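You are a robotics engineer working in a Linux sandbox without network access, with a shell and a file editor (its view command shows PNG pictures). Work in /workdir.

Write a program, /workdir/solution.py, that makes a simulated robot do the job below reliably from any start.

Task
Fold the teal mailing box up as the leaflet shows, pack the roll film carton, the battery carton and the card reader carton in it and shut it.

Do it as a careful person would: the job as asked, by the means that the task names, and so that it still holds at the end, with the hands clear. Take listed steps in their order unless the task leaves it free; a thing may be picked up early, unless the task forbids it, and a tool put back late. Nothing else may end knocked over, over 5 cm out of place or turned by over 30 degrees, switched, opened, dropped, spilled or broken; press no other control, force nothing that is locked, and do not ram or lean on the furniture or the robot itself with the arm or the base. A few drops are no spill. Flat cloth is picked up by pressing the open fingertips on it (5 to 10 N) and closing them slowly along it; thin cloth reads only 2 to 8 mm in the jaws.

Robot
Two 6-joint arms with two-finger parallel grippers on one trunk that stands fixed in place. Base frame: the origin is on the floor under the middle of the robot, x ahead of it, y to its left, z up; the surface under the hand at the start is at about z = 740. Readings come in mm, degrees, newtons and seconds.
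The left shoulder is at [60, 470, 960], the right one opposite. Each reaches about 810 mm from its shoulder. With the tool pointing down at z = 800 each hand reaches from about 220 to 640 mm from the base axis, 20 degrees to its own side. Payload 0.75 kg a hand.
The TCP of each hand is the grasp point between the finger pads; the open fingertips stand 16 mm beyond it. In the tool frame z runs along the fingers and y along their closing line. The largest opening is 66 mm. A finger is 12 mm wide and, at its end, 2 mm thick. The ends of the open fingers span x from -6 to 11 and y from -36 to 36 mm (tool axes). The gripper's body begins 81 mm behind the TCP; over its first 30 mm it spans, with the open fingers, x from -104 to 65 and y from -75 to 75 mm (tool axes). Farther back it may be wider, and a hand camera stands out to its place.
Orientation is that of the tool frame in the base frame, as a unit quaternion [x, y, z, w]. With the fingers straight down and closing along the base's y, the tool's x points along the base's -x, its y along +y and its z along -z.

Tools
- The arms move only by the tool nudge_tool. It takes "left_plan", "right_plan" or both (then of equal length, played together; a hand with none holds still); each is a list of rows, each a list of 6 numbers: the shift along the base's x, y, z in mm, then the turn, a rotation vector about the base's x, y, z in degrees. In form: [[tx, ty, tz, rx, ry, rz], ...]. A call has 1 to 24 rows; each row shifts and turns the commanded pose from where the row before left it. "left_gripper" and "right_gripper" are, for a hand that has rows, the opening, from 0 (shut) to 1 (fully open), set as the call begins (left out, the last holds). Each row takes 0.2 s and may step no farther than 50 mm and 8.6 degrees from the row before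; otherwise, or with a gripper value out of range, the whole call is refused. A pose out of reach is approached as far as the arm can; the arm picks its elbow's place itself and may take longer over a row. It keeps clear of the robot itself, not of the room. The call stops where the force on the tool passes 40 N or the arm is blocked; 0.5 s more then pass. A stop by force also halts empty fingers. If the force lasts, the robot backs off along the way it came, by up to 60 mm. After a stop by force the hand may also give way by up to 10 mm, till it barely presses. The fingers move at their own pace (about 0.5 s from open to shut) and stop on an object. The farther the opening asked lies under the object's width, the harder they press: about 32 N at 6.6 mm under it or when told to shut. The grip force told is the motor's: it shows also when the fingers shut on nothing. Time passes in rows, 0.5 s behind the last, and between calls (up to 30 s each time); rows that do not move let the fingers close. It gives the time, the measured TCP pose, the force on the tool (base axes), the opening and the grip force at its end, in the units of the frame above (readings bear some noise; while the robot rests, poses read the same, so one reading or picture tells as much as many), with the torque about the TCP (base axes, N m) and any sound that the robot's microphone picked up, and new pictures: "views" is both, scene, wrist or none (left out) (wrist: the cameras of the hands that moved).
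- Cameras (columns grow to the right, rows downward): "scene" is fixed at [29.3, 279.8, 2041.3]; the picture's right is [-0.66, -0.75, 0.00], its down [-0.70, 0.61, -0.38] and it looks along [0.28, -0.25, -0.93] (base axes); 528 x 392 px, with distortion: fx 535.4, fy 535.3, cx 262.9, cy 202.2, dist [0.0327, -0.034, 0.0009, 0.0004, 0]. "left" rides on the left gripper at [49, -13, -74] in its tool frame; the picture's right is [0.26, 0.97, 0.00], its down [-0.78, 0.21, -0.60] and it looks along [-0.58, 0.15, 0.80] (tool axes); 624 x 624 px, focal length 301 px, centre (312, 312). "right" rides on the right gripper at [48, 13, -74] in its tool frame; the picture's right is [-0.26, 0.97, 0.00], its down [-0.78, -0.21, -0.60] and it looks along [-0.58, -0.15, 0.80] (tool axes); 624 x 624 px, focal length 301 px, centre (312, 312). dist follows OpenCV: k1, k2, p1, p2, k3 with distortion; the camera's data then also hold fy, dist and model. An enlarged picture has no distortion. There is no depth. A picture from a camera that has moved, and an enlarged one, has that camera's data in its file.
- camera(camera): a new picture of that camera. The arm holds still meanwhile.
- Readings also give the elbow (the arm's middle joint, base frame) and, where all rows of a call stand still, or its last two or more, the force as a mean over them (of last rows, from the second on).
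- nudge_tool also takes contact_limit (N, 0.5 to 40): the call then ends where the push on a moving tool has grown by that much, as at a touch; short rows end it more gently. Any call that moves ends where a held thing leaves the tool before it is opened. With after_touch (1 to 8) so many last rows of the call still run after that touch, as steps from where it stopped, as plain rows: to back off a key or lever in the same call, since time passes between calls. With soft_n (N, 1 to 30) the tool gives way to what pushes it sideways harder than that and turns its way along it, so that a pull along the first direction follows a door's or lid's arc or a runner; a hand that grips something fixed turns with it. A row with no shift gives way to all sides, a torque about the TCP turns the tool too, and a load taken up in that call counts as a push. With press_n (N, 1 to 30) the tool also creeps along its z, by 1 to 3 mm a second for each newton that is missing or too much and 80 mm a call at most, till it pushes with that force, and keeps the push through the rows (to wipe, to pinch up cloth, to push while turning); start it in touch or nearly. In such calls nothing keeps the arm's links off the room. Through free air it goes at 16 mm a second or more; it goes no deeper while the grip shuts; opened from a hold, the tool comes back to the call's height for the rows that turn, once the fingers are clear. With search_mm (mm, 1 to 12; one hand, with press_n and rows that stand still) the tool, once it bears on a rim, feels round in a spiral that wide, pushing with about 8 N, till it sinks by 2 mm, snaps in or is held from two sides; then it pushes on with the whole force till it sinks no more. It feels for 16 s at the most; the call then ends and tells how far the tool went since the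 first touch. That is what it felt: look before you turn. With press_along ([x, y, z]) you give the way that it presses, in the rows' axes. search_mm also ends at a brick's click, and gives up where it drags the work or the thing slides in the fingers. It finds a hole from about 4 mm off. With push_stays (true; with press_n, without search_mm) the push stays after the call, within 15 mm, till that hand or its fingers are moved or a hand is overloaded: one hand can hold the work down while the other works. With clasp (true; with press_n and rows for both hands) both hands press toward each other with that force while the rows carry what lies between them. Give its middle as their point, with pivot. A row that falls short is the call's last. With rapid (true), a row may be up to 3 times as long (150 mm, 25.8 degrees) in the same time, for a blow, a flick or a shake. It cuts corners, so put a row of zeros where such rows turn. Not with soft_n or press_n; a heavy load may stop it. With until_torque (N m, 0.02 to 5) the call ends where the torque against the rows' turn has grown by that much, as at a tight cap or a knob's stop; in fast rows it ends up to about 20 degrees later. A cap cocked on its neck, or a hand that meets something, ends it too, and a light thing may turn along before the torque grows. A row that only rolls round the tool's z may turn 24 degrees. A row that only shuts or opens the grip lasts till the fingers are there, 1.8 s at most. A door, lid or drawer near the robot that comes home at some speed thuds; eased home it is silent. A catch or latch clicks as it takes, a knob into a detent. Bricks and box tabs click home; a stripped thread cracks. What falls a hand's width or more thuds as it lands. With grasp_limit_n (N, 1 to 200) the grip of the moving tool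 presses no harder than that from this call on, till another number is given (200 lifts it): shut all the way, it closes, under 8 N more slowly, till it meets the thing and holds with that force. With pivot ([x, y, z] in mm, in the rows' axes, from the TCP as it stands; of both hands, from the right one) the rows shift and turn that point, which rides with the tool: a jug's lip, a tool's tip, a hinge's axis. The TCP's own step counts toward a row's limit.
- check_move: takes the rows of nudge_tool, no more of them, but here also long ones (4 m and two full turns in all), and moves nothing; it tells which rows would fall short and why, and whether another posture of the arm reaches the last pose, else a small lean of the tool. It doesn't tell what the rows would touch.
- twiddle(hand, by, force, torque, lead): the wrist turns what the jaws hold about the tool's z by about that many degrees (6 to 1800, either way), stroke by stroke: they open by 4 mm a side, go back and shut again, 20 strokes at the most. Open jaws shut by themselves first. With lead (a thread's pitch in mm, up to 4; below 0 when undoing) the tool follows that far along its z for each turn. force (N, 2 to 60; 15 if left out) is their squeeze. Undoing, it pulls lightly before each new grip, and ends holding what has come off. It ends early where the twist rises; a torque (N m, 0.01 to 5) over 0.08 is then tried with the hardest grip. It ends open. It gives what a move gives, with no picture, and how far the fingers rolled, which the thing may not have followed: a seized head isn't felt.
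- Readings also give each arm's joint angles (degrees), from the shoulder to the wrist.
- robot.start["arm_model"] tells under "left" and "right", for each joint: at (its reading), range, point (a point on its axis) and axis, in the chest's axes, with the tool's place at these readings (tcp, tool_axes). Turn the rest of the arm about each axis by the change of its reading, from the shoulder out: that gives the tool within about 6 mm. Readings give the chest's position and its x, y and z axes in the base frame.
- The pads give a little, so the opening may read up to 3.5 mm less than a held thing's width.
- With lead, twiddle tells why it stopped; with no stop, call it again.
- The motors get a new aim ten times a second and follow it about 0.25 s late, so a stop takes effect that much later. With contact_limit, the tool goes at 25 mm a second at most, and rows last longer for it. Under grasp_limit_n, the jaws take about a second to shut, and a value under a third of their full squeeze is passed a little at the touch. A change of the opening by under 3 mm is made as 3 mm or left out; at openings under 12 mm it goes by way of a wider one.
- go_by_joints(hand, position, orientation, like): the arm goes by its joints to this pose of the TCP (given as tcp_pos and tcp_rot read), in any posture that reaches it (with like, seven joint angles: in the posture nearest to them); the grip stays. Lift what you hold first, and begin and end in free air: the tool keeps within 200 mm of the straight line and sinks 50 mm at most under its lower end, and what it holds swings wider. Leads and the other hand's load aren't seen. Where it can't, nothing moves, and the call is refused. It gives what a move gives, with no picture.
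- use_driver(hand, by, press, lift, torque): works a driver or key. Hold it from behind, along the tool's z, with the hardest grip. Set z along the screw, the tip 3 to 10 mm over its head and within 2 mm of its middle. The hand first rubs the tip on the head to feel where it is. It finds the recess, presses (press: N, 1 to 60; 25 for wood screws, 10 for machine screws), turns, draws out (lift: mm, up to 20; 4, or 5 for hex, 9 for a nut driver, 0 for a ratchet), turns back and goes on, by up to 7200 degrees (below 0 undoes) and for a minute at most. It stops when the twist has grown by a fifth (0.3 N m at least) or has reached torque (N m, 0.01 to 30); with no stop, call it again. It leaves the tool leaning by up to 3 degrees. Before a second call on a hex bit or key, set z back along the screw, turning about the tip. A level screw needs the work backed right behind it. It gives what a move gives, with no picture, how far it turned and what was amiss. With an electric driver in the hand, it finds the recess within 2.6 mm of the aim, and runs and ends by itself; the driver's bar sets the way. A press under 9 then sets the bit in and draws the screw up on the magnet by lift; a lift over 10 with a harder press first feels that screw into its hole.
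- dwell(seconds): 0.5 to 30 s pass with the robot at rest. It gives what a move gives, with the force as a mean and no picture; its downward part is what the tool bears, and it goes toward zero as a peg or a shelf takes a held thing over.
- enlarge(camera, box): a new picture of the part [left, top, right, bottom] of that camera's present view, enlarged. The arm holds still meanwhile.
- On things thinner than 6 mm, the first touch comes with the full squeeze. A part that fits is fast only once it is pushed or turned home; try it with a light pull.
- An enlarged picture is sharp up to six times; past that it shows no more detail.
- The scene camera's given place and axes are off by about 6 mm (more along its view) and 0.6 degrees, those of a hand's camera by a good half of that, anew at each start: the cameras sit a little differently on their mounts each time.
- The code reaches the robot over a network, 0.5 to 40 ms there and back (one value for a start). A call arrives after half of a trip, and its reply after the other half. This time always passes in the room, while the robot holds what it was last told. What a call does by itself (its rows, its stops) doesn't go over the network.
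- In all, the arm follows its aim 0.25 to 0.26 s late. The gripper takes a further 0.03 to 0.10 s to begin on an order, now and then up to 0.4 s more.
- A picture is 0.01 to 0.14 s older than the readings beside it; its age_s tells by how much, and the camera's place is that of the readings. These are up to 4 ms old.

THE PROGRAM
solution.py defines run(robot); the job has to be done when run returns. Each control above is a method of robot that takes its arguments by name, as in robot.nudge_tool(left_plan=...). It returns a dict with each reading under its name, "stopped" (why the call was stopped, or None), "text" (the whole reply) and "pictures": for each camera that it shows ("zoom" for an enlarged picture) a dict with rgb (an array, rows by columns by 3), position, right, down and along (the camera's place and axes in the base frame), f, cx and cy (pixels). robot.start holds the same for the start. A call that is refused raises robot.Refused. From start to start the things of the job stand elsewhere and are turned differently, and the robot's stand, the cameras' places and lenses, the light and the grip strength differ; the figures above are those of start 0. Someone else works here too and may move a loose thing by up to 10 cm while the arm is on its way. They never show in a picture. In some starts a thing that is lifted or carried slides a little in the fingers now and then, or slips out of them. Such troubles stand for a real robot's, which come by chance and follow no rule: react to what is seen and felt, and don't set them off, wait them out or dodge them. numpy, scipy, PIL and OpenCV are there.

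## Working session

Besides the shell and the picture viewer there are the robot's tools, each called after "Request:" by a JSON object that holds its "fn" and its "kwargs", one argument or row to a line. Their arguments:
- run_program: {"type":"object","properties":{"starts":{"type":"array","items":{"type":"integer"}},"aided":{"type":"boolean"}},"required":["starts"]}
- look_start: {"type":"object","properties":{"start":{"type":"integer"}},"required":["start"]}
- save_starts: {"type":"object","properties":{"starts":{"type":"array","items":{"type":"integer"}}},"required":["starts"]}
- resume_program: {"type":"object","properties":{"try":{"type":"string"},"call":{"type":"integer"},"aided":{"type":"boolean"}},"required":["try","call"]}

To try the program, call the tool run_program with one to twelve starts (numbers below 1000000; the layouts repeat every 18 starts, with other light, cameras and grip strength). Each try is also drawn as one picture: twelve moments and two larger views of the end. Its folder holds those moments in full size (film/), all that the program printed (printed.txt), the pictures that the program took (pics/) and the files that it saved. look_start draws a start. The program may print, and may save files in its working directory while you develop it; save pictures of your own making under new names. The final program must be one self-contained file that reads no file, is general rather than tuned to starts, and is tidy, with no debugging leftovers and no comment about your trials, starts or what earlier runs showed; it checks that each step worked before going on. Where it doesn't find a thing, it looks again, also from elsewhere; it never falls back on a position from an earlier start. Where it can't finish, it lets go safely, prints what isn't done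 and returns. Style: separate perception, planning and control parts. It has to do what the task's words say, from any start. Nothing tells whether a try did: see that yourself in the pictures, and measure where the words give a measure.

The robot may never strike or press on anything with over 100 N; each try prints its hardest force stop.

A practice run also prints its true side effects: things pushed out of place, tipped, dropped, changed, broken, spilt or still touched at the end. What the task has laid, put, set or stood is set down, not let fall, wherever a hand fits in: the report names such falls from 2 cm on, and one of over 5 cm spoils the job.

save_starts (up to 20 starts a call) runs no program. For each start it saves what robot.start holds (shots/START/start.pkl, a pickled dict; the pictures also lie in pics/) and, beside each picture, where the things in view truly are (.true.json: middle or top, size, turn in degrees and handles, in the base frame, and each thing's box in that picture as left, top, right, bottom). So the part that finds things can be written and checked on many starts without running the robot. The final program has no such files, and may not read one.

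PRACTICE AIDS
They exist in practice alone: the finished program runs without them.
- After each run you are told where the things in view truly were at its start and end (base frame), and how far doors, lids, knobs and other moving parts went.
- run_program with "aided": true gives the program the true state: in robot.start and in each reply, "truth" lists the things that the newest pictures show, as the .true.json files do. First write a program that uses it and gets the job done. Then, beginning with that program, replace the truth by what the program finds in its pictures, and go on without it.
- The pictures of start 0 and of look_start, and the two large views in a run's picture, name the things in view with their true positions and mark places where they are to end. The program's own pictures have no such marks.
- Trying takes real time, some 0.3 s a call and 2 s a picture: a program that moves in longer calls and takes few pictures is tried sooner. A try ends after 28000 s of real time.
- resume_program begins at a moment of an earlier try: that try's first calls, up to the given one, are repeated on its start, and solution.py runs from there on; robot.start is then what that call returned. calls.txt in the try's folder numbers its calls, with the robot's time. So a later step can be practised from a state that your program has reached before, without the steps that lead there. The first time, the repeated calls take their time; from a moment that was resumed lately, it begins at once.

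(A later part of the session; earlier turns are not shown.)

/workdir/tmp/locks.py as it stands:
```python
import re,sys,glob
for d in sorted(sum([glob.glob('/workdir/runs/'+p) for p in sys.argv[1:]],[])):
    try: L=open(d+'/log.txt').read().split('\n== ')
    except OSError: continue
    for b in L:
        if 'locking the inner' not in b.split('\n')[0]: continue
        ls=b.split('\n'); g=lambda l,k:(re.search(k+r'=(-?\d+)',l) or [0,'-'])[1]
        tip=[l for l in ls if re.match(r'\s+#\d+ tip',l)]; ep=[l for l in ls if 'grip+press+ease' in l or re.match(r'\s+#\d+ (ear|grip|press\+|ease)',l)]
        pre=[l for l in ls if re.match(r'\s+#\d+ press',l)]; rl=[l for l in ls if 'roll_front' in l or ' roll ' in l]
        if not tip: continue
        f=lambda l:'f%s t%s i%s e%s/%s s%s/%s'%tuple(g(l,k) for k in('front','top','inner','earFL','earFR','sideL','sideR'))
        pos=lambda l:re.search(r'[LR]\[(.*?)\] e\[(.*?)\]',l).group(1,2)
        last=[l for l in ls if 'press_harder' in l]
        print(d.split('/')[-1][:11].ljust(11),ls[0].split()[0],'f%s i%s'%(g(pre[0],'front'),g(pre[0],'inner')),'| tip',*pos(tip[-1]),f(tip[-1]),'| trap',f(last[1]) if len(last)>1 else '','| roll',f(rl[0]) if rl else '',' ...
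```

Request:
{"fn": "run_program", "kwargs": {
  "starts": [20,23,24,25,26,27,29,31,32,33],
  "aided": true
}}

```text
start 20: the program ran to its end; ended at 1102 s after 497 calls; force stops 0; side effects: none; picture: runs/070_start20/film.png
truly, at the start (base frame, mm): teal mailing box middle [366.0, 97.0, 741.0], turned -34.0 degrees; roll film carton middle [409.0, -200.0, 762.0], turned -96.0 degrees; teal mailing box inside top [367.0, 98.0, 743.0], turned -34.0 degrees; battery carton middle [492.0, -218.0, 759.0], turned -105.0 degrees; card reader carton middle [577.0, -228.0, 758.0], turned -97.0 degrees; teal mailing box front wall middle [311.0, 15.0, 741.0], turned to -0.0 degrees (shut 90.0, open 0.0); teal mailing box left side middle [272.0, 160.0, 741.0], turned to -0.0 degrees (shut 90.0, open 0.0); teal mailing box back wall middle [421.0, 178.0, 741.0], turned to -0.0 degrees (shut 90.0, open 0.0); teal mailing box wall top middle [294.0, -9.0, 741.0], turned to -0.0 degrees (shut 90.0, open 0.0); teal mailing box left front ear middle [217.0, 79.0, 741.0], turned to -0.0 degrees (shut 90.0, open 0.0); mail order work board middle [493.0, -215.0, 744.0], turned -100.0 degrees; teal mailing box right side middle [460.0, 34.0, 741.0], turned to -0.0 degrees (shut 90.0, open 0.0); teal mailing box left back ear middle [327.0, 241.0, 741.0], turned to 0.0 degrees (shut 90.0, open 0.0); teal mailing box inner wall middle [278.0, -34.0, 741.0], turned to -0.0 degrees (shut 90.0, open 0.0); teal mailing box right front ear middle [405.0, -47.0, 741.0], turned to -0.0 degrees (shut 90.0, open 0.0); teal mailing box right back ear middle [514.0, 115.0, 741.0], turned to 0.0 degrees (shut 90.0, open 0.0)
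truly, at the end (base frame, mm): teal mailing box middle [332.0, 31.0, 741.0], turned -4.0 degrees; teal mailing box inside top [332.0, 32.0, 743.0], turned -4.0 degrees; yellow plug middle [489.0, -401.0, 747.0], turned -90.0 degrees; green plug middle [497.0, -364.0, 746.0], turned -90.0 degrees; white plug middle [500.0, -330.0, 745.0], turned -90.0 degrees; mail order work board middle [493.0, -215.0, 744.0], turned -100.0 degrees; teal mailing box left back ear middle [280.0, 103.0, 768.0], turned to 90.2 degrees (shut 90.0, open 0.0); teal mailing box back wall middle [337.0, 103.0, 768.0], turned to 88.7 degrees (shut 90.0, open 0.0)
truly, parts that move: teal mailing box front wall turns from 90 (shut) to 0 (open) degrees: -0 at the start, -0.1 to 90.8 on the way, 89.5 at the end; teal mailing box left side turns from 90 (shut) to 0 (open) degrees: -0 at the start, -0 to 142.1 on the way, 89.4 at the end; teal mailing box back wall turns from 90 (shut) to 0 (open) degrees: -0 at the start, -1.3 to 90.5 on the way, 88.7 at the end; teal mailing box wall top turns from 90 (shut) to 0 (open) degrees: -0 at the start, -0.3 to 91 on the way, 91 at the end; teal mailing box left front ear turns from 90 (shut) to 0 (open) degrees: -0 at the start, -13.6 to 140.5 on the way, 89.6 at the end; teal mailing box right side turns from 90 (shut) to 0 (open) degrees: -0 at the start, -0 to 138.6 on the way, 89.4 at the end; teal mailing box left back ear turns from 90 (shut) to 0 (open) degrees: 0 at the start, -13.6 to 172 on the way, 90.2 at the end; teal mailing box inner wall turns from 90 (shut) to 0 (open) degrees: -0 at the start, -0 to 120.5 on the way, 89.5 at the end
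The box is folded, packed and shut.

start 23: the program ran to its end; ended at 1170 s after 521 calls; force stops 1, the hardest at 40 N; side effects: none; picture: runs/070_start23/film.png
truly, at the start (base frame, mm): teal mailing box middle [352.0, 77.0, 741.0], turned -2.0 degrees; roll film carton middle [535.0, -252.0, 762.0], turned 82.0 degrees; teal mailing box inside top [352.0, 79.0, 743.0], turned -2.0 degrees; battery carton middle [453.0, -231.0, 759.0], turned 73.0 degrees; card reader carton middle [369.0, -217.0, 758.0], turned 81.0 degrees; teal mailing box front wall middle [348.0, -21.0, 741.0], turned to -0.0 degrees (shut 90.0, open 0.0); teal mailing box wall top middle [346.0, -51.0, 741.0], turned to -0.0 degrees (shut 90.0, open 0.0); mail order work board middle [452.0, -234.0, 744.0], turned 78.0 degrees; teal mailing box right side middle [465.0, 72.0, 741.0], turned to -0.0 degrees (shut 90.0, open 0.0); teal mailing box left side middle [239.0, 82.0, 741.0], turned to -0.0 degrees (shut 90.0, open 0.0); teal mailing box inner wall middle [345.0, -80.0, 741.0], turned to -0.0 degrees (shut 90.0, open 0.0); teal mailing box back wall middle [356.0, 175.0, 741.0], turned to -0.0 degrees (shut 90.0, open 0.0); teal mailing box right front ear middle [461.0, -25.0, 741.0], turned to -0.0 degrees (shut 90.0, open 0.0); teal mailing box left front ear middle [235.0, -15.0, 741.0], turned to -0.0 degrees (shut 90.0, open 0.0); teal mailing box right back ear middle [469.0, 170.0, 741.0], turned to 0.0 degrees (shut 90.0, open 0.0); teal mailing box left back ear middle [243.0, 180.0, 741.0], turned to 0.0 degrees (shut 90.0, open 0.0)
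truly, at the end (base frame, mm): teal mailing box middle [334.0, 21.0, 741.0], turned -5.0 degrees; teal mailing box inside top [334.0, 23.0, 743.0], turned -5.0 degrees; yellow plug middle [439.0, -451.0, 747.0], turned -90.0 degrees; blue plug middle [450.0, 560.0, 746.0], turned -90.0 degrees; green plug middle [447.0, -414.0, 746.0], turned -90.0 degrees; white plug middle [450.0, -380.0, 745.0], turned -90.0 degrees; red plug middle [450.0, 600.0, 746.0], turned -90.0 degrees; mail order work board middle [453.0, -233.0, 744.0], turned 78.0 degrees; yellow lead middle [620.0, -450.0, 743.0]; blue lead middle [620.0, 560.0, 743.0]; green lead middle [620.0, -415.0, 743.0]; red lead middle [620.0, 600.0, 743.0]; white lead middle [620.0, -380.0, 743.0]; teal mailing box left back ear middle [283.0, 94.0, 768.0], turned to 89.4 degrees (shut 90.0, open 0.0); teal mailing box back wall middle [340.0, 94.0, 768.0], turned to 87.6 degrees (shut 90.0, open 0.0)
truly, parts that move: teal mailing box front wall turns from 90 (shut) to 0 (open) degrees: -0 at the start, -0.2 to 91.1 on the way, 89.5 at the end; teal mailing box wall top turns from 90 (shut) to 0 (open) degrees: -0 at the start, -0.9 to 90.4 on the way, 90.4 at the end; teal mailing box right side turns from 90 (shut) to 0 (open) degrees: -0 at the start, -0 to 139.2 on the way, 89.3 at the end; teal mailing box left side turns from 90 (shut) to 0 (open) degrees: -0 at the start, -0 to 141.5 on the way, 89.3 at the end; teal mailing box inner wall turns from 90 (shut) to 0 (open) degrees: -0 at the start, -0 to 119.3 on the way, 90.1 at the end; teal mailing box back wall turns from 90 (shut) to 0 (open) degrees: -0 at the start, -1.5 to 90.5 on the way, 87.6 at the end; teal mailing box right front ear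 turns from 90 (shut) to 0 (open) degrees: -0 at the start, -7.9 to 145 on the way, 89.6 at the end; teal mailing box left front ear turns from 90 (shut) to 0 (open) degrees: -0 at the start, -12.4 to 142.7 on the way, 89.6 at the end
While raising the front wall: a move was cut short: stopped in row 1 (left hand): the force on the tool passed its limit at 40 N (the readings are from after the stop); the commanded pose is now the measured one
The box is folded, packed and shut.

start 24: the program ran to its end; ended at 1144 s after 516 calls; force stops 0; side effects: none; picture: runs/070_start24/film.png
truly, at the start (base frame, mm): teal mailing box middle [329.0, 103.0, 741.0], turned -32.0 degrees; roll film carton middle [537.0, -226.0, 762.0], turned 85.0 degrees; teal mailing box inside top [330.0, 105.0, 743.0], turned -32.0 degrees; battery carton middle [453.0, -209.0, 759.0], turned 76.0 degrees; card reader carton middle [368.0, -201.0, 758.0], turned 84.0 degrees; mail order work board middle [453.0, -212.0, 744.0], turned 81.0 degrees; white plug middle [450.0, -330.0, 745.0], turned -90.0 degrees; green plug middle [447.0, -364.0, 746.0], turned -90.0 degrees; teal mailing box right front ear middle [373.0, -39.0, 741.0], turned to -0.0 degrees (shut 90.0, open 0.0); teal mailing box front wall middle [277.0, 20.0, 741.0], turned to -0.0 degrees (shut 90.0, open 0.0); yellow plug middle [439.0, -401.0, 747.0], turned -90.0 degrees; teal mailing box wall top middle [261.0, -5.0, 741.0], turned to -0.0 degrees (shut 90.0, open 0.0); teal mailing box left front ear middle [182.0, 81.0, 741.0], turned to -0.0 degrees (shut 90.0, open 0.0); teal mailing box left side middle [234.0, 164.0, 741.0], turned to -0.0 degrees (shut 90.0, open 0.0);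 teal mailing box inner wall middle [246.0, -30.0, 741.0], turned to 0.0 degrees (shut 90.0, open 0.0); teal mailing box right side middle [425.0, 43.0, 741.0], turned to -0.0 degrees (shut 90.0, open 0.0)
truly, at the end (base frame, mm): teal mailing box middle [340.0, 35.0, 741.0], turned -5.0 degrees; teal mailing box inside top [340.0, 37.0, 743.0], turned -5.0 degrees; yellow plug middle [439.0, -401.0, 747.0], turned -90.0 degrees; green plug middle [447.0, -364.0, 746.0], turned -90.0 degrees; blue plug middle [450.0, 610.0, 746.0], turned -90.0 degrees; white plug middle [450.0, -330.0, 745.0], turned -90.0 degrees; mail order work board middle [453.0, -212.0, 744.0], turned 81.0 degrees; yellow lead middle [620.0, -400.0, 743.0]; green lead middle [620.0, -365.0, 743.0]; blue lead middle [620.0, 610.0, 743.0]; white lead middle [620.0, -330.0, 743.0]; red lead middle [620.0, 650.0, 743.0]; teal mailing box left back ear middle [289.0, 108.0, 768.0], turned to 89.5 degrees (shut 90.0, open 0.0); teal mailing box back wall middle [346.0, 108.0, 768.0], turned to 87.7 degrees (shut 90.0, open 0.0)
truly, parts that move: teal mailing box right front ear turns from 90 (shut) to 0 (open) degrees: -0 at the start, -7.7 to 142.3 on the way, 89.6 at the end; teal mailing box front wall turns from 90 (shut) to 0 (open) degrees: -0 at the start, -0.2 to 91 on the way, 89.5 at the end; teal mailing box wall top turns from 90 (shut) to 0 (open) degrees: -0 at the start, -0 to 92.7 on the way, 92.5 at the end; teal mailing box left front ear turns from 90 (shut) to 0 (open) degrees: -0 at the start, -10.7 to 144.8 on the way, 89.6 at the end; teal mailing box left side turns from 90 (shut) to 0 (open) degrees: -0 at the start, -0 to 140.7 on the way, 89.6 at the end; teal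 mailing box inner wall turns from 90 (shut) to 0 (open) degrees: 0 at the start, 0 to 121.4 on the way, 87.8 at the end; teal mailing box right side turns from 90 (shut) to 0 (open) degrees: -0 at the start, -0 to 139.1 on the way, 89.6 at the end; teal mailing box left lid wing turns from 90 (shut) to 0 (open) degrees: 0 at the start, 0 to 172 on the way, 90.5 at the end
The box is folded, packed and shut.

start 25: the program ran to its end; ended at 1214 s after 546 calls; force stops 0; side effects: none; picture: runs/070_start25/film.png
truly, at the start (base frame, mm): teal mailing box middle [304.0, 108.0, 741.0], turned -18.0 degrees; roll film carton middle [335.0, -228.0, 762.0], turned -100.0 degrees; teal mailing box inside top [304.0, 110.0, 743.0], turned -18.0 degrees; battery carton middle [417.0, -251.0, 759.0], turned -109.0 degrees; card reader carton middle [500.0, -267.0, 758.0], turned -101.0 degrees; mail order work board middle [417.0, -248.0, 744.0], turned -104.0 degrees; white plug middle [450.0, -380.0, 745.0], turned -90.0 degrees; green plug middle [447.0, -414.0, 746.0], turned -90.0 degrees; yellow plug middle [439.0, -451.0, 747.0], turned -90.0 degrees; teal mailing box front wall middle [274.0, 15.0, 741.0], turned to -0.0 degrees (shut 90.0, open 0.0); teal mailing box wall top middle [264.0, -14.0, 741.0], turned to -0.0 degrees (shut 90.0, open 0.0); teal mailing box inner wall middle [255.0, -42.0, 741.0], turned to -0.0 degrees (shut 90.0, open 0.0); teal mailing box left front ear middle [166.0, 50.0, 741.0], turned to -0.0 degrees (shut 90.0, open 0.0); teal mailing box left side middle [196.0, 143.0, 741.0], turned to -0.0 degrees (shut 90.0, open 0.0); teal mailing box right front ear middle [381.0, -19.0, 741.0], turned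 to -0.0 degrees (shut 90.0, open 0.0); teal mailing box right side middle [411.0, 74.0, 741.0], turned to -0.0 degrees (shut 90.0, open 0.0)
truly, at the end (base frame, mm): teal mailing box middle [332.0, 47.0, 741.0], turned 1.0 degrees; teal mailing box inside top [332.0, 48.0, 743.0], turned 1.0 degrees; blue plug middle [450.0, 560.0, 746.0], turned -90.0 degrees; red plug middle [450.0, 600.0, 746.0], turned -90.0 degrees; yellow plug middle [439.0, -451.0, 747.0], turned -90.0 degrees; green plug middle [447.0, -414.0, 746.0], turned -90.0 degrees; white plug middle [450.0, -380.0, 745.0], turned -90.0 degrees; mail order work board middle [418.0, -248.0, 744.0], turned -104.0 degrees; blue lead middle [620.0, 560.0, 743.0]; yellow lead middle [620.0, -450.0, 743.0]; red lead middle [620.0, 600.0, 743.0]; green lead middle [620.0, -415.0, 743.0]; white lead middle [620.0, -380.0, 743.0]
truly, parts that move: teal mailing box front wall turns from 90 (shut) to 0 (open) degrees: -0 at the start, -0.3 to 91.2 on the way, 89.5 at the end; teal mailing box wall top turns from 90 (shut) to 0 (open) degrees: -0 at the start, -0.2 to 90.3 on the way, 90.1 at the end; teal mailing box inner wall turns from 90 (shut) to 0 (open) degrees: -0 at the start, -0 to 121.4 on the way, 90.2 at the end; teal mailing box left front ear turns from 90 (shut) to 0 (open) degrees: -0 at the start, -9.9 to 143.4 on the way, 89.6 at the end; teal mailing box left side turns from 90 (shut) to 0 (open) degrees: -0 at the start, -0 to 140.2 on the way, 89.3 at the end; teal mailing box right front ear turns from 90 (shut) to 0 (open) degrees: -0 at the start, -8.2 to 145.1 on the way, 89.6 at the end; teal mailing box right side turns from 90 (shut) to 0 (open) degrees: -0 at the start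, -0.1 to 139.5 on the way, 89.3 at the end; teal mailing box lid flap turns from 90 (shut) to 0 (open) degrees: 0 at the start, 0 to 120.4 on the way, 86.2 at the end
The box is folded, packed and shut.

start 26: the program ran to its end; ended at 1412 s after 632 calls; force stops 0; side effects: none; picture: runs/070_start26/film.png
truly, at the start (base frame, mm): teal mailing box middle [382.0, 172.0, 741.0], turned -18.0 degrees; roll film carton middle [508.0, -153.0, 762.0], turned 81.0 degrees; teal mailing box inside top [383.0, 173.0, 743.0], turned -18.0 degrees; battery carton middle [425.0, -132.0, 759.0], turned 72.0 degrees; card reader carton middle [341.0, -118.0, 758.0], turned 80.0 degrees; teal mailing box back wall middle [413.0, 265.0, 741.0], turned to -0.0 degrees (shut 90.0, open 0.0); mail order work board middle [425.0, -135.0, 744.0], turned 77.0 degrees; teal mailing box front wall middle [352.0, 78.0, 741.0], turned to -0.0 degrees (shut 90.0, open 0.0); teal mailing box left side middle [275.0, 207.0, 741.0], turned to -0.0 degrees (shut 90.0, open 0.0); teal mailing box right side middle [490.0, 136.0, 741.0], turned to -0.0 degrees (shut 90.0, open 0.0); teal mailing box wall top middle [342.0, 50.0, 741.0], turned to -0.0 degrees (shut 90.0, open 0.0); teal mailing box left back ear middle [306.0, 300.0, 741.0], turned to 0.0 degrees (shut 90.0, open 0.0); teal mailing box right back ear middle [520.0, 229.0, 741.0], turned to 0.0 degrees (shut 90.0, open 0.0); teal mailing box left front ear middle [245.0, 114.0, 741.0], turned to -0.0 degrees (shut 90.0, open 0.0); teal mailing box inner wall middle [333.0, 22.0, 741.0], turned to -0.0 degrees (shut 90.0, open 0.0); teal mailing box right front ear middle [459.0, 44.0, 741.0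], turned to -0.0 degrees (shut 90.0, open 0.0)
truly, at the end (base frame, mm): teal mailing box middle [344.0, 27.0, 741.0], turned -8.0 degrees; blue plug middle [500.0, 660.0, 746.0], turned -90.0 degrees; red plug middle [500.0, 700.0, 746.0], turned -90.0 degrees; yellow plug middle [489.0, -351.0, 747.0], turned -90.0 degrees; green plug middle [497.0, -314.0, 746.0], turned -90.0 degrees; white plug middle [500.0, -280.0, 745.0], turned -90.0 degrees; blue lead middle [670.0, 660.0, 743.0]; mail order work board middle [425.0, -135.0, 744.0], turned 78.0 degrees
truly, parts that move: teal mailing box back wall turns from 90 (shut) to 0 (open) degrees: -0 at the start, -1.5 to 90.6 on the way, 88 at the end; teal mailing box front wall turns from 90 (shut) to 0 (open) degrees: -0 at the start, -0.5 to 90.8 on the way, 89.5 at the end; teal mailing box left side turns from 90 (shut) to 0 (open) degrees: -0 at the start, -0 to 141.8 on the way, 89.4 at the end; teal mailing box right side turns from 90 (shut) to 0 (open) degrees: -0 at the start, -0 to 139.5 on the way, 89.4 at the end; teal mailing box wall top turns from 90 (shut) to 0 (open) degrees: -0 at the start, -1.5 to 89.4 on the way, 89.3 at the end; teal mailing box left back ear turns from 90 (shut) to 0 (open) degrees: 0 at the start, -13 to 172 on the way, 90.2 at the end; teal mailing box right back ear turns from 90 (shut) to 0 (open) degrees: 0 at the start, -8.6 to 172 on the way, 92.6 at the end; teal mailing box left front ear turns from 90 (shut) to 0 (open) degrees: -0 at the start, -13 to 141.4 on the way, 89.6 at the end
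While lifting the right side wall: the edge has slipped out of the fingers
While lifting the inner wall: the edge has slipped out of the fingers
While lifting the right wing: the edge has slipped out of the fingers
While lifting the left wing: the edge has slipped out of the fingers
While lifting the lid flap: the edge has slipped out of the fingers
The box is folded, packed and shut.

start 27: the program ran to its end; ended at 1230 s after 547 calls; force stops 0; side effects: none; picture: runs/070_start27/film.png
truly, at the start (base frame, mm): teal mailing box middle [394.0, 89.0, 741.0], turned -24.0 degrees; roll film carton middle [463.0, -272.0, 762.0], turned 89.0 degrees; teal mailing box inside top [394.0, 90.0, 743.0], turned -24.0 degrees; battery carton middle [379.0, -262.0, 759.0], turned 80.0 degrees; card reader carton middle [293.0, -259.0, 758.0], turned 88.0 degrees; teal mailing box front wall middle [354.0, -1.0, 741.0], turned to -0.0 degrees (shut 90.0, open 0.0); teal mailing box left side middle [290.0, 135.0, 741.0], turned to -0.0 degrees (shut 90.0, open 0.0); teal mailing box wall top middle [342.0, -28.0, 741.0], turned to -0.0 degrees (shut 90.0, open 0.0); teal mailing box left front ear middle [251.0, 46.0, 741.0], turned to -0.0 degrees (shut 90.0, open 0.0); teal mailing box inner wall middle [330.0, -55.0, 741.0], turned to -0.0 degrees (shut 90.0, open 0.0); mail order work board middle [378.0, -265.0, 744.0], turned 85.0 degrees; teal mailing box back wall middle [434.0, 178.0, 741.0], turned to -0.0 degrees (shut 90.0, open 0.0); teal mailing box right side middle [497.0, 43.0, 741.0], turned to -0.0 degrees (shut 90.0, open 0.0); teal mailing box right front ear middle [457.0, -46.0, 741.0], turned to -0.0 degrees (shut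 90.0, open 0.0); teal mailing box left back ear middle [330.0, 224.0, 741.0], turned to 0.0 degrees (shut 90.0, open 0.0); teal mailing box right back ear middle [537.0, 132.0, 741.0], turned to 0.0 degrees (shut 90.0, open 0.0)
truly, at the end (base frame, mm): teal mailing box middle [330.0, 36.0, 741.0], turned 0.0 degrees; teal mailing box inside top [330.0, 37.0, 743.0], turned 0.0 degrees; yellow plug middle [489.0, -451.0, 747.0], turned -90.0 degrees; green plug middle [497.0, -414.0, 746.0], turned -90.0 degrees; blue plug middle [499.0, 560.0, 746.0], turned -90.0 degrees; white plug middle [500.0, -380.0, 745.0], turned -90.0 degrees; mail order work board middle [379.0, -265.0, 744.0], turned 85.0 degrees; red plug middle [499.0, 600.0, 746.0], turned -90.0 degrees; teal mailing box back wall middle [330.0, 108.0, 768.0], turned to 88.2 degrees (shut 90.0, open 0.0); teal mailing box left back ear middle [273.0, 104.0, 768.0], turned to 89.5 degrees (shut 90.0, open 0.0); yellow lead middle [670.0, -450.0, 743.0]; green lead middle [670.0, -415.0, 743.0]; teal mailing box right back ear middle [388.0, 104.0, 768.0], turned to 89.5 degrees (shut 90.0, open 0.0)
truly, parts that move: teal mailing box front wall turns from 90 (shut) to 0 (open) degrees: -0 at the start, -0.2 to 90.9 on the way, 89.5 at the end; teal mailing box left side turns from 90 (shut) to 0 (open) degrees: -0 at the start, -0 to 140.4 on the way, 89.3 at the end; teal mailing box wall top turns from 90 (shut) to 0 (open) degrees: -0 at the start, -0.2 to 89.8 on the way, 89.7 at the end; teal mailing box left front ear turns from 90 (shut) to 0 (open) degrees: -0 at the start, -10.1 to 141.5 on the way, 89.6 at the end; teal mailing box inner wall turns from 90 (shut) to 0 (open) degrees: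 -0 at the start, -0 to 123.2 on the way, 90.7 at the end; teal mailing box back wall turns from 90 (shut) to 0 (open) degrees: -0 at the start, -1.4 to 90.5 on the way, 88.2 at the end; teal mailing box right side turns from 90 (shut) to 0 (open) degrees: -0 at the start, -0 to 139.4 on the way, 89.3 at the end; teal mailing box right front ear turns from 90 (shut) to 0 (open) degrees: -0 at the start, -8.1 to 145.9 on the way, 89.6 at the end
While packing the card reader carton: the carton isn't where it was seen
The box is folded, packed and shut.

start 29: the program ran to its end; ended at 1194 s after 533 calls; force stops 1, the hardest at 40 N; side effects: none; picture: runs/070_start29/film.png
truly, at the start (base frame, mm): teal mailing box middle [389.0, 128.0, 741.0], turned 2.0 degrees; roll film carton middle [577.0, -126.0, 762.0], turned 112.0 degrees; teal mailing box inside top [389.0, 130.0, 743.0], turned 2.0 degrees; battery carton middle [495.0, -150.0, 759.0], turned 103.0 degrees; card reader carton middle [416.0, -181.0, 758.0], turned 111.0 degrees; teal mailing box inner wall middle [394.0, -30.0, 741.0], turned to -0.0 degrees (shut 90.0, open 0.0); teal mailing box wall top middle [393.0, 0.0, 741.0], turned to -0.0 degrees (shut 90.0, open 0.0); mail order work board middle [496.0, -153.0, 744.0], turned 108.0 degrees; teal mailing box left front ear middle [279.0, 27.0, 741.0], turned to -0.0 degrees (shut 90.0, open 0.0); teal mailing box left side middle [276.0, 125.0, 741.0], turned to -0.0 degrees (shut 90.0, open 0.0); teal mailing box front wall middle [392.0, 30.0, 741.0], turned to -0.0 degrees (shut 90.0, open 0.0); teal mailing box back wall middle [386.0, 226.0, 741.0], turned to -0.0 degrees (shut 90.0, open 0.0);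 teal mailing box left back ear middle [273.0, 222.0, 741.0], turned to 0.0 degrees (shut 90.0, open 0.0); teal mailing box right side middle [502.0, 131.0, 741.0], turned to -0.0 degrees (shut 90.0, open 0.0); teal mailing box right front ear middle [505.0, 34.0, 741.0], turned to -0.0 degrees (shut 90.0, open 0.0); teal mailing box right back ear middle [499.0, 229.0, 741.0], turned to 0.0 degrees (shut 90.0, open 0.0)
truly, at the end (base frame, mm): teal mailing box middle [339.0, 30.0, 741.0], turned -6.0 degrees; teal mailing box inside top [339.0, 31.0, 743.0], turned -6.0 degrees; yellow plug middle [539.0, -351.0, 747.0], turned -90.0 degrees; green plug middle [547.0, -314.0, 746.0], turned -90.0 degrees; blue plug middle [550.0, 660.0, 746.0], turned -90.0 degrees; white plug middle [550.0, -280.0, 745.0], turned -90.0 degrees; red plug middle [550.0, 700.0, 746.0], turned -90.0 degrees; teal mailing box left back ear middle [289.0, 103.0, 768.0], turned to 89.4 degrees (shut 90.0, open 0.0); teal mailing box back wall middle [346.0, 102.0, 768.0], turned to 87.5 degrees (shut 90.0, open 0.0)
truly, parts that move: teal mailing box inner wall turns from 90 (shut) to 0 (open) degrees: -0 at the start, -0.5 to 121.8 on the way, 91.1 at the end; teal mailing box wall top turns from 90 (shut) to 0 (open) degrees: -0 at the start, -1.1 to 89.4 on the way, 89.4 at the end; teal mailing box left front ear turns from 90 (shut) to 0 (open) degrees: -0 at the start, -15.5 to 142.3 on the way, 89.6 at the end; teal mailing box left side turns from 90 (shut) to 0 (open) degrees: -0 at the start, -0 to 143.1 on the way, 89.2 at the end; teal mailing box front wall turns from 90 (shut) to 0 (open) degrees: -0 at the start, -0.2 to 92.2 on the way, 89.5 at the end; teal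 mailing box back wall turns from 90 (shut) to 0 (open) degrees: -0 at the start, -1.3 to 90.5 on the way, 87.5 at the end; teal mailing box left back ear turns from 90 (shut) to 0 (open) degrees: 0 at the start, -15.5 to 172 on the way, 89.4 at the end; teal mailing box right side turns from 90 (shut) to 0 (open) degrees: -0 at the start, -0.1 to 139.3 on the way, 89.2 at the end
While lifting the right side wall: the edge has slipped out of the fingers
While creasing the inner wall: a move was cut short: stopped in row 8 (right hand): the force on the tool passed its limit at 40 N (the readings are from after the stop); the commanded pose is now the measured one
The box is folded, packed and shut.

start 31: the program ran to its end; ended at 1387 s after 604 calls; force stops 1, the hardest at 40 N; side effects: none; picture: runs/070_start31/film.png
truly, at the start (base frame, mm): teal mailing box middle [341.0, 126.0, 741.0], turned -11.0 degrees; roll film carton middle [502.0, -159.0, 762.0], turned 93.0 degrees; teal mailing box inside top [341.0, 128.0, 743.0], turned -11.0 degrees; battery carton middle [417.0, -155.0, 759.0], turned 84.0 degrees; card reader carton middle [332.0, -159.0, 758.0], turned 92.0 degrees; teal mailing box right side middle [452.0, 105.0, 741.0], turned to -0.0 degrees (shut 90.0, open 0.0); teal mailing box back wall middle [359.0, 223.0, 741.0], turned to -0.0 degrees (shut 90.0, open 0.0); teal mailing box right back ear middle [470.0, 201.0, 741.0], turned to 0.0 degrees (shut 90.0, open 0.0); teal mailing box front wall middle [323.0, 29.0, 741.0], turned to -0.0 degrees (shut 90.0, open 0.0); teal mailing box right front ear middle [434.0, 10.0, 741.0], turned to -0.0 degrees (shut 90.0, open 0.0); teal mailing box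 left side middle [230.0, 147.0, 741.0], turned to -0.0 degrees (shut 90.0, open 0.0); teal mailing box wall top middle [317.0, 0.0, 741.0], turned to -0.0 degrees (shut 90.0, open 0.0); teal mailing box lid middle [376.0, 314.0, 741.0], turned to 0.0 degrees (shut 90.0, open 0.0); teal mailing box left back ear middle [248.0, 243.0, 741.0], turned to 0.0 degrees (shut 90.0, open 0.0); teal mailing box right lid wing middle [477.0, 299.0, 741.0], turned to 0.0 degrees (shut 90.0, open 0.0); teal mailing box inner wall middle [312.0, -29.0, 741.0], turned to -0.0 degrees (shut 90.0, open 0.0)
truly, at the end (base frame, mm): teal mailing box middle [332.0, 17.0, 741.0], turned -5.0 degrees; teal mailing box inside top [332.0, 19.0, 743.0], turned -5.0 degrees; yellow plug middle [439.0, -351.0, 747.0], turned -90.0 degrees; green plug middle [447.0, -314.0, 746.0], turned -90.0 degrees; white plug middle [450.0, -280.0, 745.0], turned -90.0 degrees; mail order work board middle [418.0, -157.0, 744.0], turned 89.0 degrees; yellow lead middle [620.0, -350.0, 743.0]; green lead middle [620.0, -315.0, 743.0]
truly, parts that move: teal mailing box right side turns from 90 (shut) to 0 (open) degrees: -0 at the start, -0 to 139.7 on the way, 89.2 at the end; teal mailing box back wall turns from 90 (shut) to 0 (open) degrees: -0 at the start, -1.3 to 90.5 on the way, 90 at the end; teal mailing box right back ear turns from 90 (shut) to 0 (open) degrees: 0 at the start, -9.1 to 172 on the way, 89.6 at the end; teal mailing box front wall turns from 90 (shut) to 0 (open) degrees: -0 at the start, -0.2 to 91.3 on the way, 89.5 at the end; teal mailing box right front ear turns from 90 (shut) to 0 (open) degrees: -0 at the start, -9.1 to 141.6 on the way, 89.6 at the end; teal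 mailing box left side turns from 90 (shut) to 0 (open) degrees: -0 at the start, -0 to 141.4 on the way, 89.2 at the end; teal mailing box wall top turns from 90 (shut) to 0 (open) degrees: -0 at the start, -1.1 to 90.4 on the way, 89.8 at the end; teal mailing box lid turns from 90 (shut) to 0 (open) degrees: 0 at the start, -0.5 to 90.5 on the way, 90.5 at the end
While lifting the right side wall: the edge has slipped out of the fingers
While packing the roll film carton: a move was cut short: stopped in row 3 (right hand): the force on the tool passed its limit at 40 N (the readings are from after the stop); the commanded pose is now the measured one
While packing the roll film carton: a move was cut short: stopped in row 1 (right hand): the held thing left the tool; the commanded pose is now the measured one
The box is folded, packed and shut.

start 32: the program ran to its end; ended at 1770 s after 852 calls; force stops 2, the hardest at 46 N; side effects: none; picture: runs/070_start32/film.png
truly, at the start (base frame, mm): teal mailing box middle [398.0, 127.0, 741.0], turned 25.0 degrees; roll film carton middle [542.0, -146.0, 762.0], turned 103.0 degrees; teal mailing box inside top [397.0, 129.0, 743.0], turned 25.0 degrees; battery carton middle [457.0, -157.0, 759.0], turned 94.0 degrees; card reader carton middle [374.0, -175.0, 758.0], turned 102.0 degrees; teal mailing box back wall middle [356.0, 216.0, 741.0], turned to -0.0 degrees (shut 90.0, open 0.0); teal mailing box right side middle [500.0, 175.0, 741.0], turned to -0.0 degrees (shut 90.0, open 0.0); teal mailing box front wall middle [439.0, 38.0, 741.0], turned to -0.0 degrees (shut 90.0, open 0.0); teal mailing box left side middle [295.0, 80.0, 741.0], turned to -0.0 degrees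 (shut 90.0, open 0.0); teal mailing box right back ear middle [459.0, 263.0, 741.0], turned to 0.0 degrees (shut 90.0, open 0.0); teal mailing box left back ear middle [254.0, 168.0, 741.0], turned to 0.0 degrees (shut 90.0, open 0.0); teal mailing box wall top middle [452.0, 11.0, 741.0], turned to -0.0 degrees (shut 90.0, open 0.0); teal mailing box right front ear middle [541.0, 86.0, 741.0], turned to -0.0 degrees (shut 90.0, open 0.0); teal mailing box left front ear middle [336.0, -9.0, 741.0], turned to -0.0 degrees (shut 90.0, open 0.0); teal mailing box lid middle [317.0, 301.0, 741.0], turned to -0.0 degrees (shut 90.0, open 0.0); teal mailing box inner wall middle [464.0, -16.0, 741.0], turned to -0.0 degrees (shut 90.0, open 0.0)
truly, at the end (base frame, mm): teal mailing box middle [331.0, 37.0, 741.0], turned -1.0 degrees; teal mailing box inside top [331.0, 39.0, 743.0], turned -1.0 degrees; blue plug middle [549.0, 660.0, 746.0], turned -90.0 degrees; red plug middle [549.0, 700.0, 746.0], turned -90.0 degrees; yellow plug middle [539.0, -351.0, 747.0], turned -90.0 degrees; green plug middle [547.0, -314.0, 746.0], turned -90.0 degrees; white plug middle [550.0, -280.0, 745.0], turned -90.0 degrees; mail order work board middle [458.0, -159.0, 744.0], turned 99.0 degrees
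truly, parts that move: teal mailing box back wall turns from 90 (shut) to 0 (open) degrees: -0 at the start, -1 to 90.6 on the way, 88 at the end; teal mailing box right side turns from 90 (shut) to 0 (open) degrees: -0 at the start, -0 to 138.5 on the way, 89.6 at the end; teal mailing box front wall turns from 90 (shut) to 0 (open) degrees: -0 at the start, -0.1 to 97.2 on the way, 89.5 at the end; teal mailing box left side turns from 90 (shut) to 0 (open) degrees: -0 at the start, -0 to 142.7 on the way, 89.6 at the end; teal mailing box right back ear turns from 90 (shut) to 0 (open) degrees: 0 at the start, -6.4 to 172 on the way, 90.4 at the end; teal mailing box left back ear turns from 90 (shut) to 0 (open) degrees: 0 at the start, -15.1 to 172 on the way, 90 at the end; teal mailing box wall top turns from 90 (shut) to 0 (open) degrees: -0 at the start, -0.3 to 89.6 on the way, 88.8 at the end; teal mailing box right front ear turns from 90 (shut) to 0 (open) degrees: -0 at the start, -6.5 to 146.7 on the way, 89.6 at the end
While locking the inner wall: an ear is in the inner wall's way
While locking the inner wall: an ear is in the inner wall's way
While locking the inner wall: a move was cut short: stopped in row 2 (left hand): the force on the tool passed its limit at 46 N (the readings are from after the stop); the commanded pose is now the measured one
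While locking the inner wall: an ear is in the inner wall's way
While locking the inner wall: a move was cut short: stopped in row 3 (left hand): the force on the tool passed its limit at 44 N (the readings are from after the stop); the commanded pose is now the measured one
The box is folded, packed and shut.

start 33: the program ran to its end; ended at 1406 s after 643 calls; force stops 1, the hardest at 40 N; side effects: none; picture: runs/070_start33/film.png
truly, at the start (base frame, mm): teal mailing box middle [346.0, 163.0, 741.0], turned -180.0 degrees; roll film carton middle [329.0, -221.0, 762.0], turned -79.0 degrees; teal mailing box inside top [346.0, 161.0, 743.0], turned -180.0 degrees; battery carton middle [414.0, -214.0, 759.0], turned -88.0 degrees; card reader carton middle [498.0, -199.0, 758.0], turned -80.0 degrees; mail order work board middle [413.0, -211.0, 744.0], turned -83.0 degrees; teal mailing box back wall middle [346.0, 64.0, 741.0], turned to -0.0 degrees (shut 90.0, open 0.0); teal mailing box lid flap middle [348.0, -117.0, 741.0], turned to 0.0 degrees (shut 90.0, open 0.0); teal mailing box right side middle [232.0, 162.0, 741.0], turned to -0.0 degrees (shut 90.0, open 0.0); teal mailing box front wall middle [345.0, 261.0, 741.0], turned to -0.0 degrees (shut 90.0, open 0.0); teal mailing box right back ear middle [233.0, 64.0, 741.0], turned to 0.0 degrees (shut 90.0, open 0.0); teal mailing box left side middle [459.0, 163.0, 741.0], turned to -0.0 degrees (shut 90.0, open 0.0); teal mailing box left back ear middle [459.0, 66.0, 741.0], turned to 0.0 degrees (shut 90.0, open 0.0); teal mailing box wall top middle [345.0, 291.0, 741.0], turned to -0.0 degrees (shut 90.0, open 0.0); teal mailing box right front ear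 middle [232.0, 259.0, 741.0], turned to -0.0 degrees (shut 90.0, open 0.0); white plug middle [500.0, -330.0, 745.0], turned -90.0 degrees
truly, at the end (base frame, mm): teal mailing box middle [335.0, 30.0, 741.0], turned 0.0 degrees; teal mailing box inside top [335.0, 32.0, 743.0], turned 0.0 degrees; yellow plug middle [489.0, -401.0, 747.0], turned -90.0 degrees; green plug middle [497.0, -364.0, 746.0], turned -90.0 degrees; blue plug middle [500.0, 610.0, 746.0], turned -90.0 degrees; white plug middle [500.0, -330.0, 745.0], turned -90.0 degrees; red plug middle [500.0, 650.0, 746.0], turned -90.0 degrees; mail order work board middle [414.0, -211.0, 744.0], turned -83.0 degrees; teal mailing box back wall middle [336.0, 103.0, 768.0], turned to 87.6 degrees (shut 90.0, open 0.0); teal mailing box left back ear middle [278.0, 99.0, 768.0], turned to 89.5 degrees (shut 90.0, open 0.0)
truly, parts that move: teal mailing box back wall turns from 90 (shut) to 0 (open) degrees: -0 at the start, -2.1 to 90.5 on the way, 87.6 at the end; teal mailing box lid flap turns from 90 (shut) to 0 (open) degrees: 0 at the start, 0 to 119.9 on the way, 86.9 at the end; teal mailing box right side turns from 90 (shut) to 0 (open) degrees: -0 at the start, -0 to 138.9 on the way, 89.2 at the end; teal mailing box front wall turns from 90 (shut) to 0 (open) degrees: -0 at the start, -0.1 to 90.9 on the way, 89.5 at the end; teal mailing box right back ear turns from 90 (shut) to 0 (open) degrees: 0 at the start, -7.1 to 145.7 on the way, 89.5 at the end; teal mailing box left side turns from 90 (shut) to 0 (open) degrees: -0 at the start, -0 to 141.4 on the way, 89.2 at the end; teal mailing box left back ear turns from 90 (shut) to 0 (open) degrees: 0 at the start, -12.2 to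 172 on the way, 89.5 at the end; teal mailing box wall top turns from 90 (shut) to 0 (open) degrees: -0 at the start, -0 to 89.6 on the way, 89.3 at the end
While sliding the box: a pose was out of the right hand's reach
While squaring the right back ear: a move was cut short: stopped in row 13 (right hand): the force on the tool passed its limit at 40 N (the readings are from after the stop); the commanded pose is now the measured one
The box is folded, packed and shut.
```

```bash
cd /workdir; cat tmp/ends.py; python3 tmp/ends.py '070*'; python3 tmp/locks.py '070*'
```

```text
import sys,glob,pickle,os
SHORT={'left side':'sL','right side':'sR','front wall':'front','wall top':'top','inner wall':'inner','back wall':'back','lid':'lid','lid flap':'flap','left lid wing':'wL','right lid wing':'wR'}
for run in sorted(sum((glob.glob('/workdir/runs/'+g) for g in sys.argv[1:]),[])):
    C=pickle.load(open(run+'/log.pkl','rb')); known={}; dw=None
    for i,c in enumerate(C):
        for t in c[2].get('truth',[]):
            n=t['name'].replace('teal mailing box','').strip()
            if n in SHORT: known[SHORT[n]]=(round(t['now'],1),i)
    print(os.path.basename(run),len(C),{k:v for k,v in known.items() if k in('back','lid','flap','top','inner','front')})
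070_start20 497 {'inner': (89.5, 494), 'flap': (86.0, 494), 'top': (91.0, 494), 'lid': (92.6, 494), 'back': (88.7, 496), 'front': (89.5, 494)}
070_start23 521 {'flap': (86.0, 518), 'inner': (90.1, 518), 'top': (90.4, 518), 'front': (89.5, 518), 'lid': (92.5, 518), 'back': (88.7, 508)}
070_start24 516 {'flap': (84.3, 513), 'inner': (87.8, 513), 'lid': (94.3, 513), 'back': (88.0, 503), 'front': (89.5, 513), 'top': (92.5, 513)}
070_start25 546 {'flap': (86.2, 542), 'lid': (92.4, 542), 'back': (87.5, 535), 'front': (89.5, 542), 'top': (90.1, 542), 'inner': (90.2, 542)}
070_start26 632 {'inner': (91.1, 628), 'top': (89.3, 628), 'flap': (85.5, 628), 'front': (89.5, 628), 'lid': (93.0, 628), 'back': (88.0, 621)}
070_start27 547 {'inner': (90.7, 544), 'top': (89.7, 544), 'flap': (86.9, 544), 'front': (89.5, 544), 'lid': (91.8, 544), 'back': (88.2, 546)}
070_start29 533 {'inner': (91.1, 530), 'flap': (87.5, 530), 'top': (89.4, 530), 'front': (89.5, 530), 'lid': (90.9, 530), 'back': (87.5, 532)}
070_start31 604 {'inner': (90.4, 601), 'top': (89.8, 601), 'front': (89.5, 601), 'back': (90.0, 590), 'lid': (90.5, 601), 'flap': (88.5, 601)}
070_start32 852 {'flap': (84.5, 848), 'lid': (93.9, 848), 'inner': (91.6, 848), 'top': (88.8, 848), 'back': (88.0, 841), 'front': (89.5, 848)}
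070_start33 643 {'inner': (90.9, 640), 'top': (89.3, 640), 'flap': (86.9, 640), 'front': (89.5, 640), 'lid': (91.8, 640), 'back': (87.6, 642)}
070_start20 #216 f24 i45 | tip 47 -70 66 1 2 10 f85 t6 i71 e102/102 s66/66 | trap f89 t8 i87 e89/89 s-/78 | roll f91 t8 i88 e92/92 s-/79 OK
070_start23 #242 f26 i46 | tip 47 -70 65 1 2 10 f84 t6 i73 e102/102 s66/66 | trap f88 t8 i88 e89/89 s-/79 | roll f91 t8 i88 e94/94 s-/79 OK
070_start24 #229 f26 i45 | tip 45 -69 66 -2 3 11 f85 t6 i70 e103/102 s64/65 | trap f89 t8 i85 e89/89 s-/78 | roll f91 t8 i86 e93/93 s-/78 OK
070_start25 #240 f26 i45 | tip 47 -69 68 1 3 12 f82 t7 i73 e99/97 s64/66 | trap f88 t7 i83 e89/89 s78/78 | roll f91 t7 i84 e93/93 s78/78 OK
070_start26 #295 f26 i46 | tip 47 -67 65 1 5 9 f89 t6 i70 e108/106 s66/67 | trap f89 t7 i83 e89/89 s78/78 | roll f91 t7 i85 e92/92 s78/78 OK
070_start27 #254 f27 i43 | tip 47 -66 66 1 6 11 f88 t6 i67 e104/104 s66/67 | trap f89 t8 i80 e89/89 s-/78 | roll f91 t7 i82 e91/92 s-/78 OK
070_start29 #256 f26 i46 | tip 47 -68 64 1 4 8 f92 t5 i67 e110/110 s66/67 | trap f89 t7 i85 e89/89 s-/78 | roll f91 t8 i86 e92/92 s-/78 OK
070_start31 #254 f26 i44 | tip 46 -69 64 -0 3 8 f91 t5 i67 e108/109 s68/66 | trap f89 t8 i85 e89/89 s-/78 | roll f91 t8 i86 e92/92 s-/79 OK
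070_start32 #202 f26 i48 | tip 48 -68 62 2 4 7 f95 t5 i65 e115/114 s67/68 | trap f92 t6 i71 e97/108 s76/71 | roll f91 t6 i72 e97/108 s76/71 fail
070_start32 #252 f49 i48 | tip 47 -67 62 0 5 6 f97 t6 i62 e117/115 s68/70 | trap f91 t8 i70 e92/107 s77/71 | roll f91 t11 i68 e93/109 s77/72 fail
070_start32 #367 f50 i48 | tip 48 -69 62 2 3 6 f97 t7 i60 e116/114 s69/70 | trap f91 t7 i69 e92/105 s77/71 | roll f91 t10 i68 e93/106 s77/72 fail
070_start32 #420 f54 i49 | tip 47 -70 61 1 2 5 f96 t7 i63 e115/114 s69/70 | trap f90 t9 i76 e104/91 s-/78 | roll f91 t12 i74 e106/93 s-/78 fail
070_start32 #536 f51 i48 | tip 42 -70 63 0 2 7 f93 t6 i65 e108/109 s70/70 | trap  | roll  fail
070_start32 #573 f54 i49 | tip 46 -70 64 -1 2 8 f91 t6 i68 e102/106 s72/69 | trap f90 t8 i84 e90/90 s-/78 | roll f91 t9 i85 e92/92 s-/78 OK
070_start33 #339 f26 i46 | tip 46 -69 66 0 2 11 f83 t6 i72 e101/100 s65/66 | trap f89 t8 i87 e89/89 s-/78 | roll f91 t8 i87 e92/92 s-/79 OK
```

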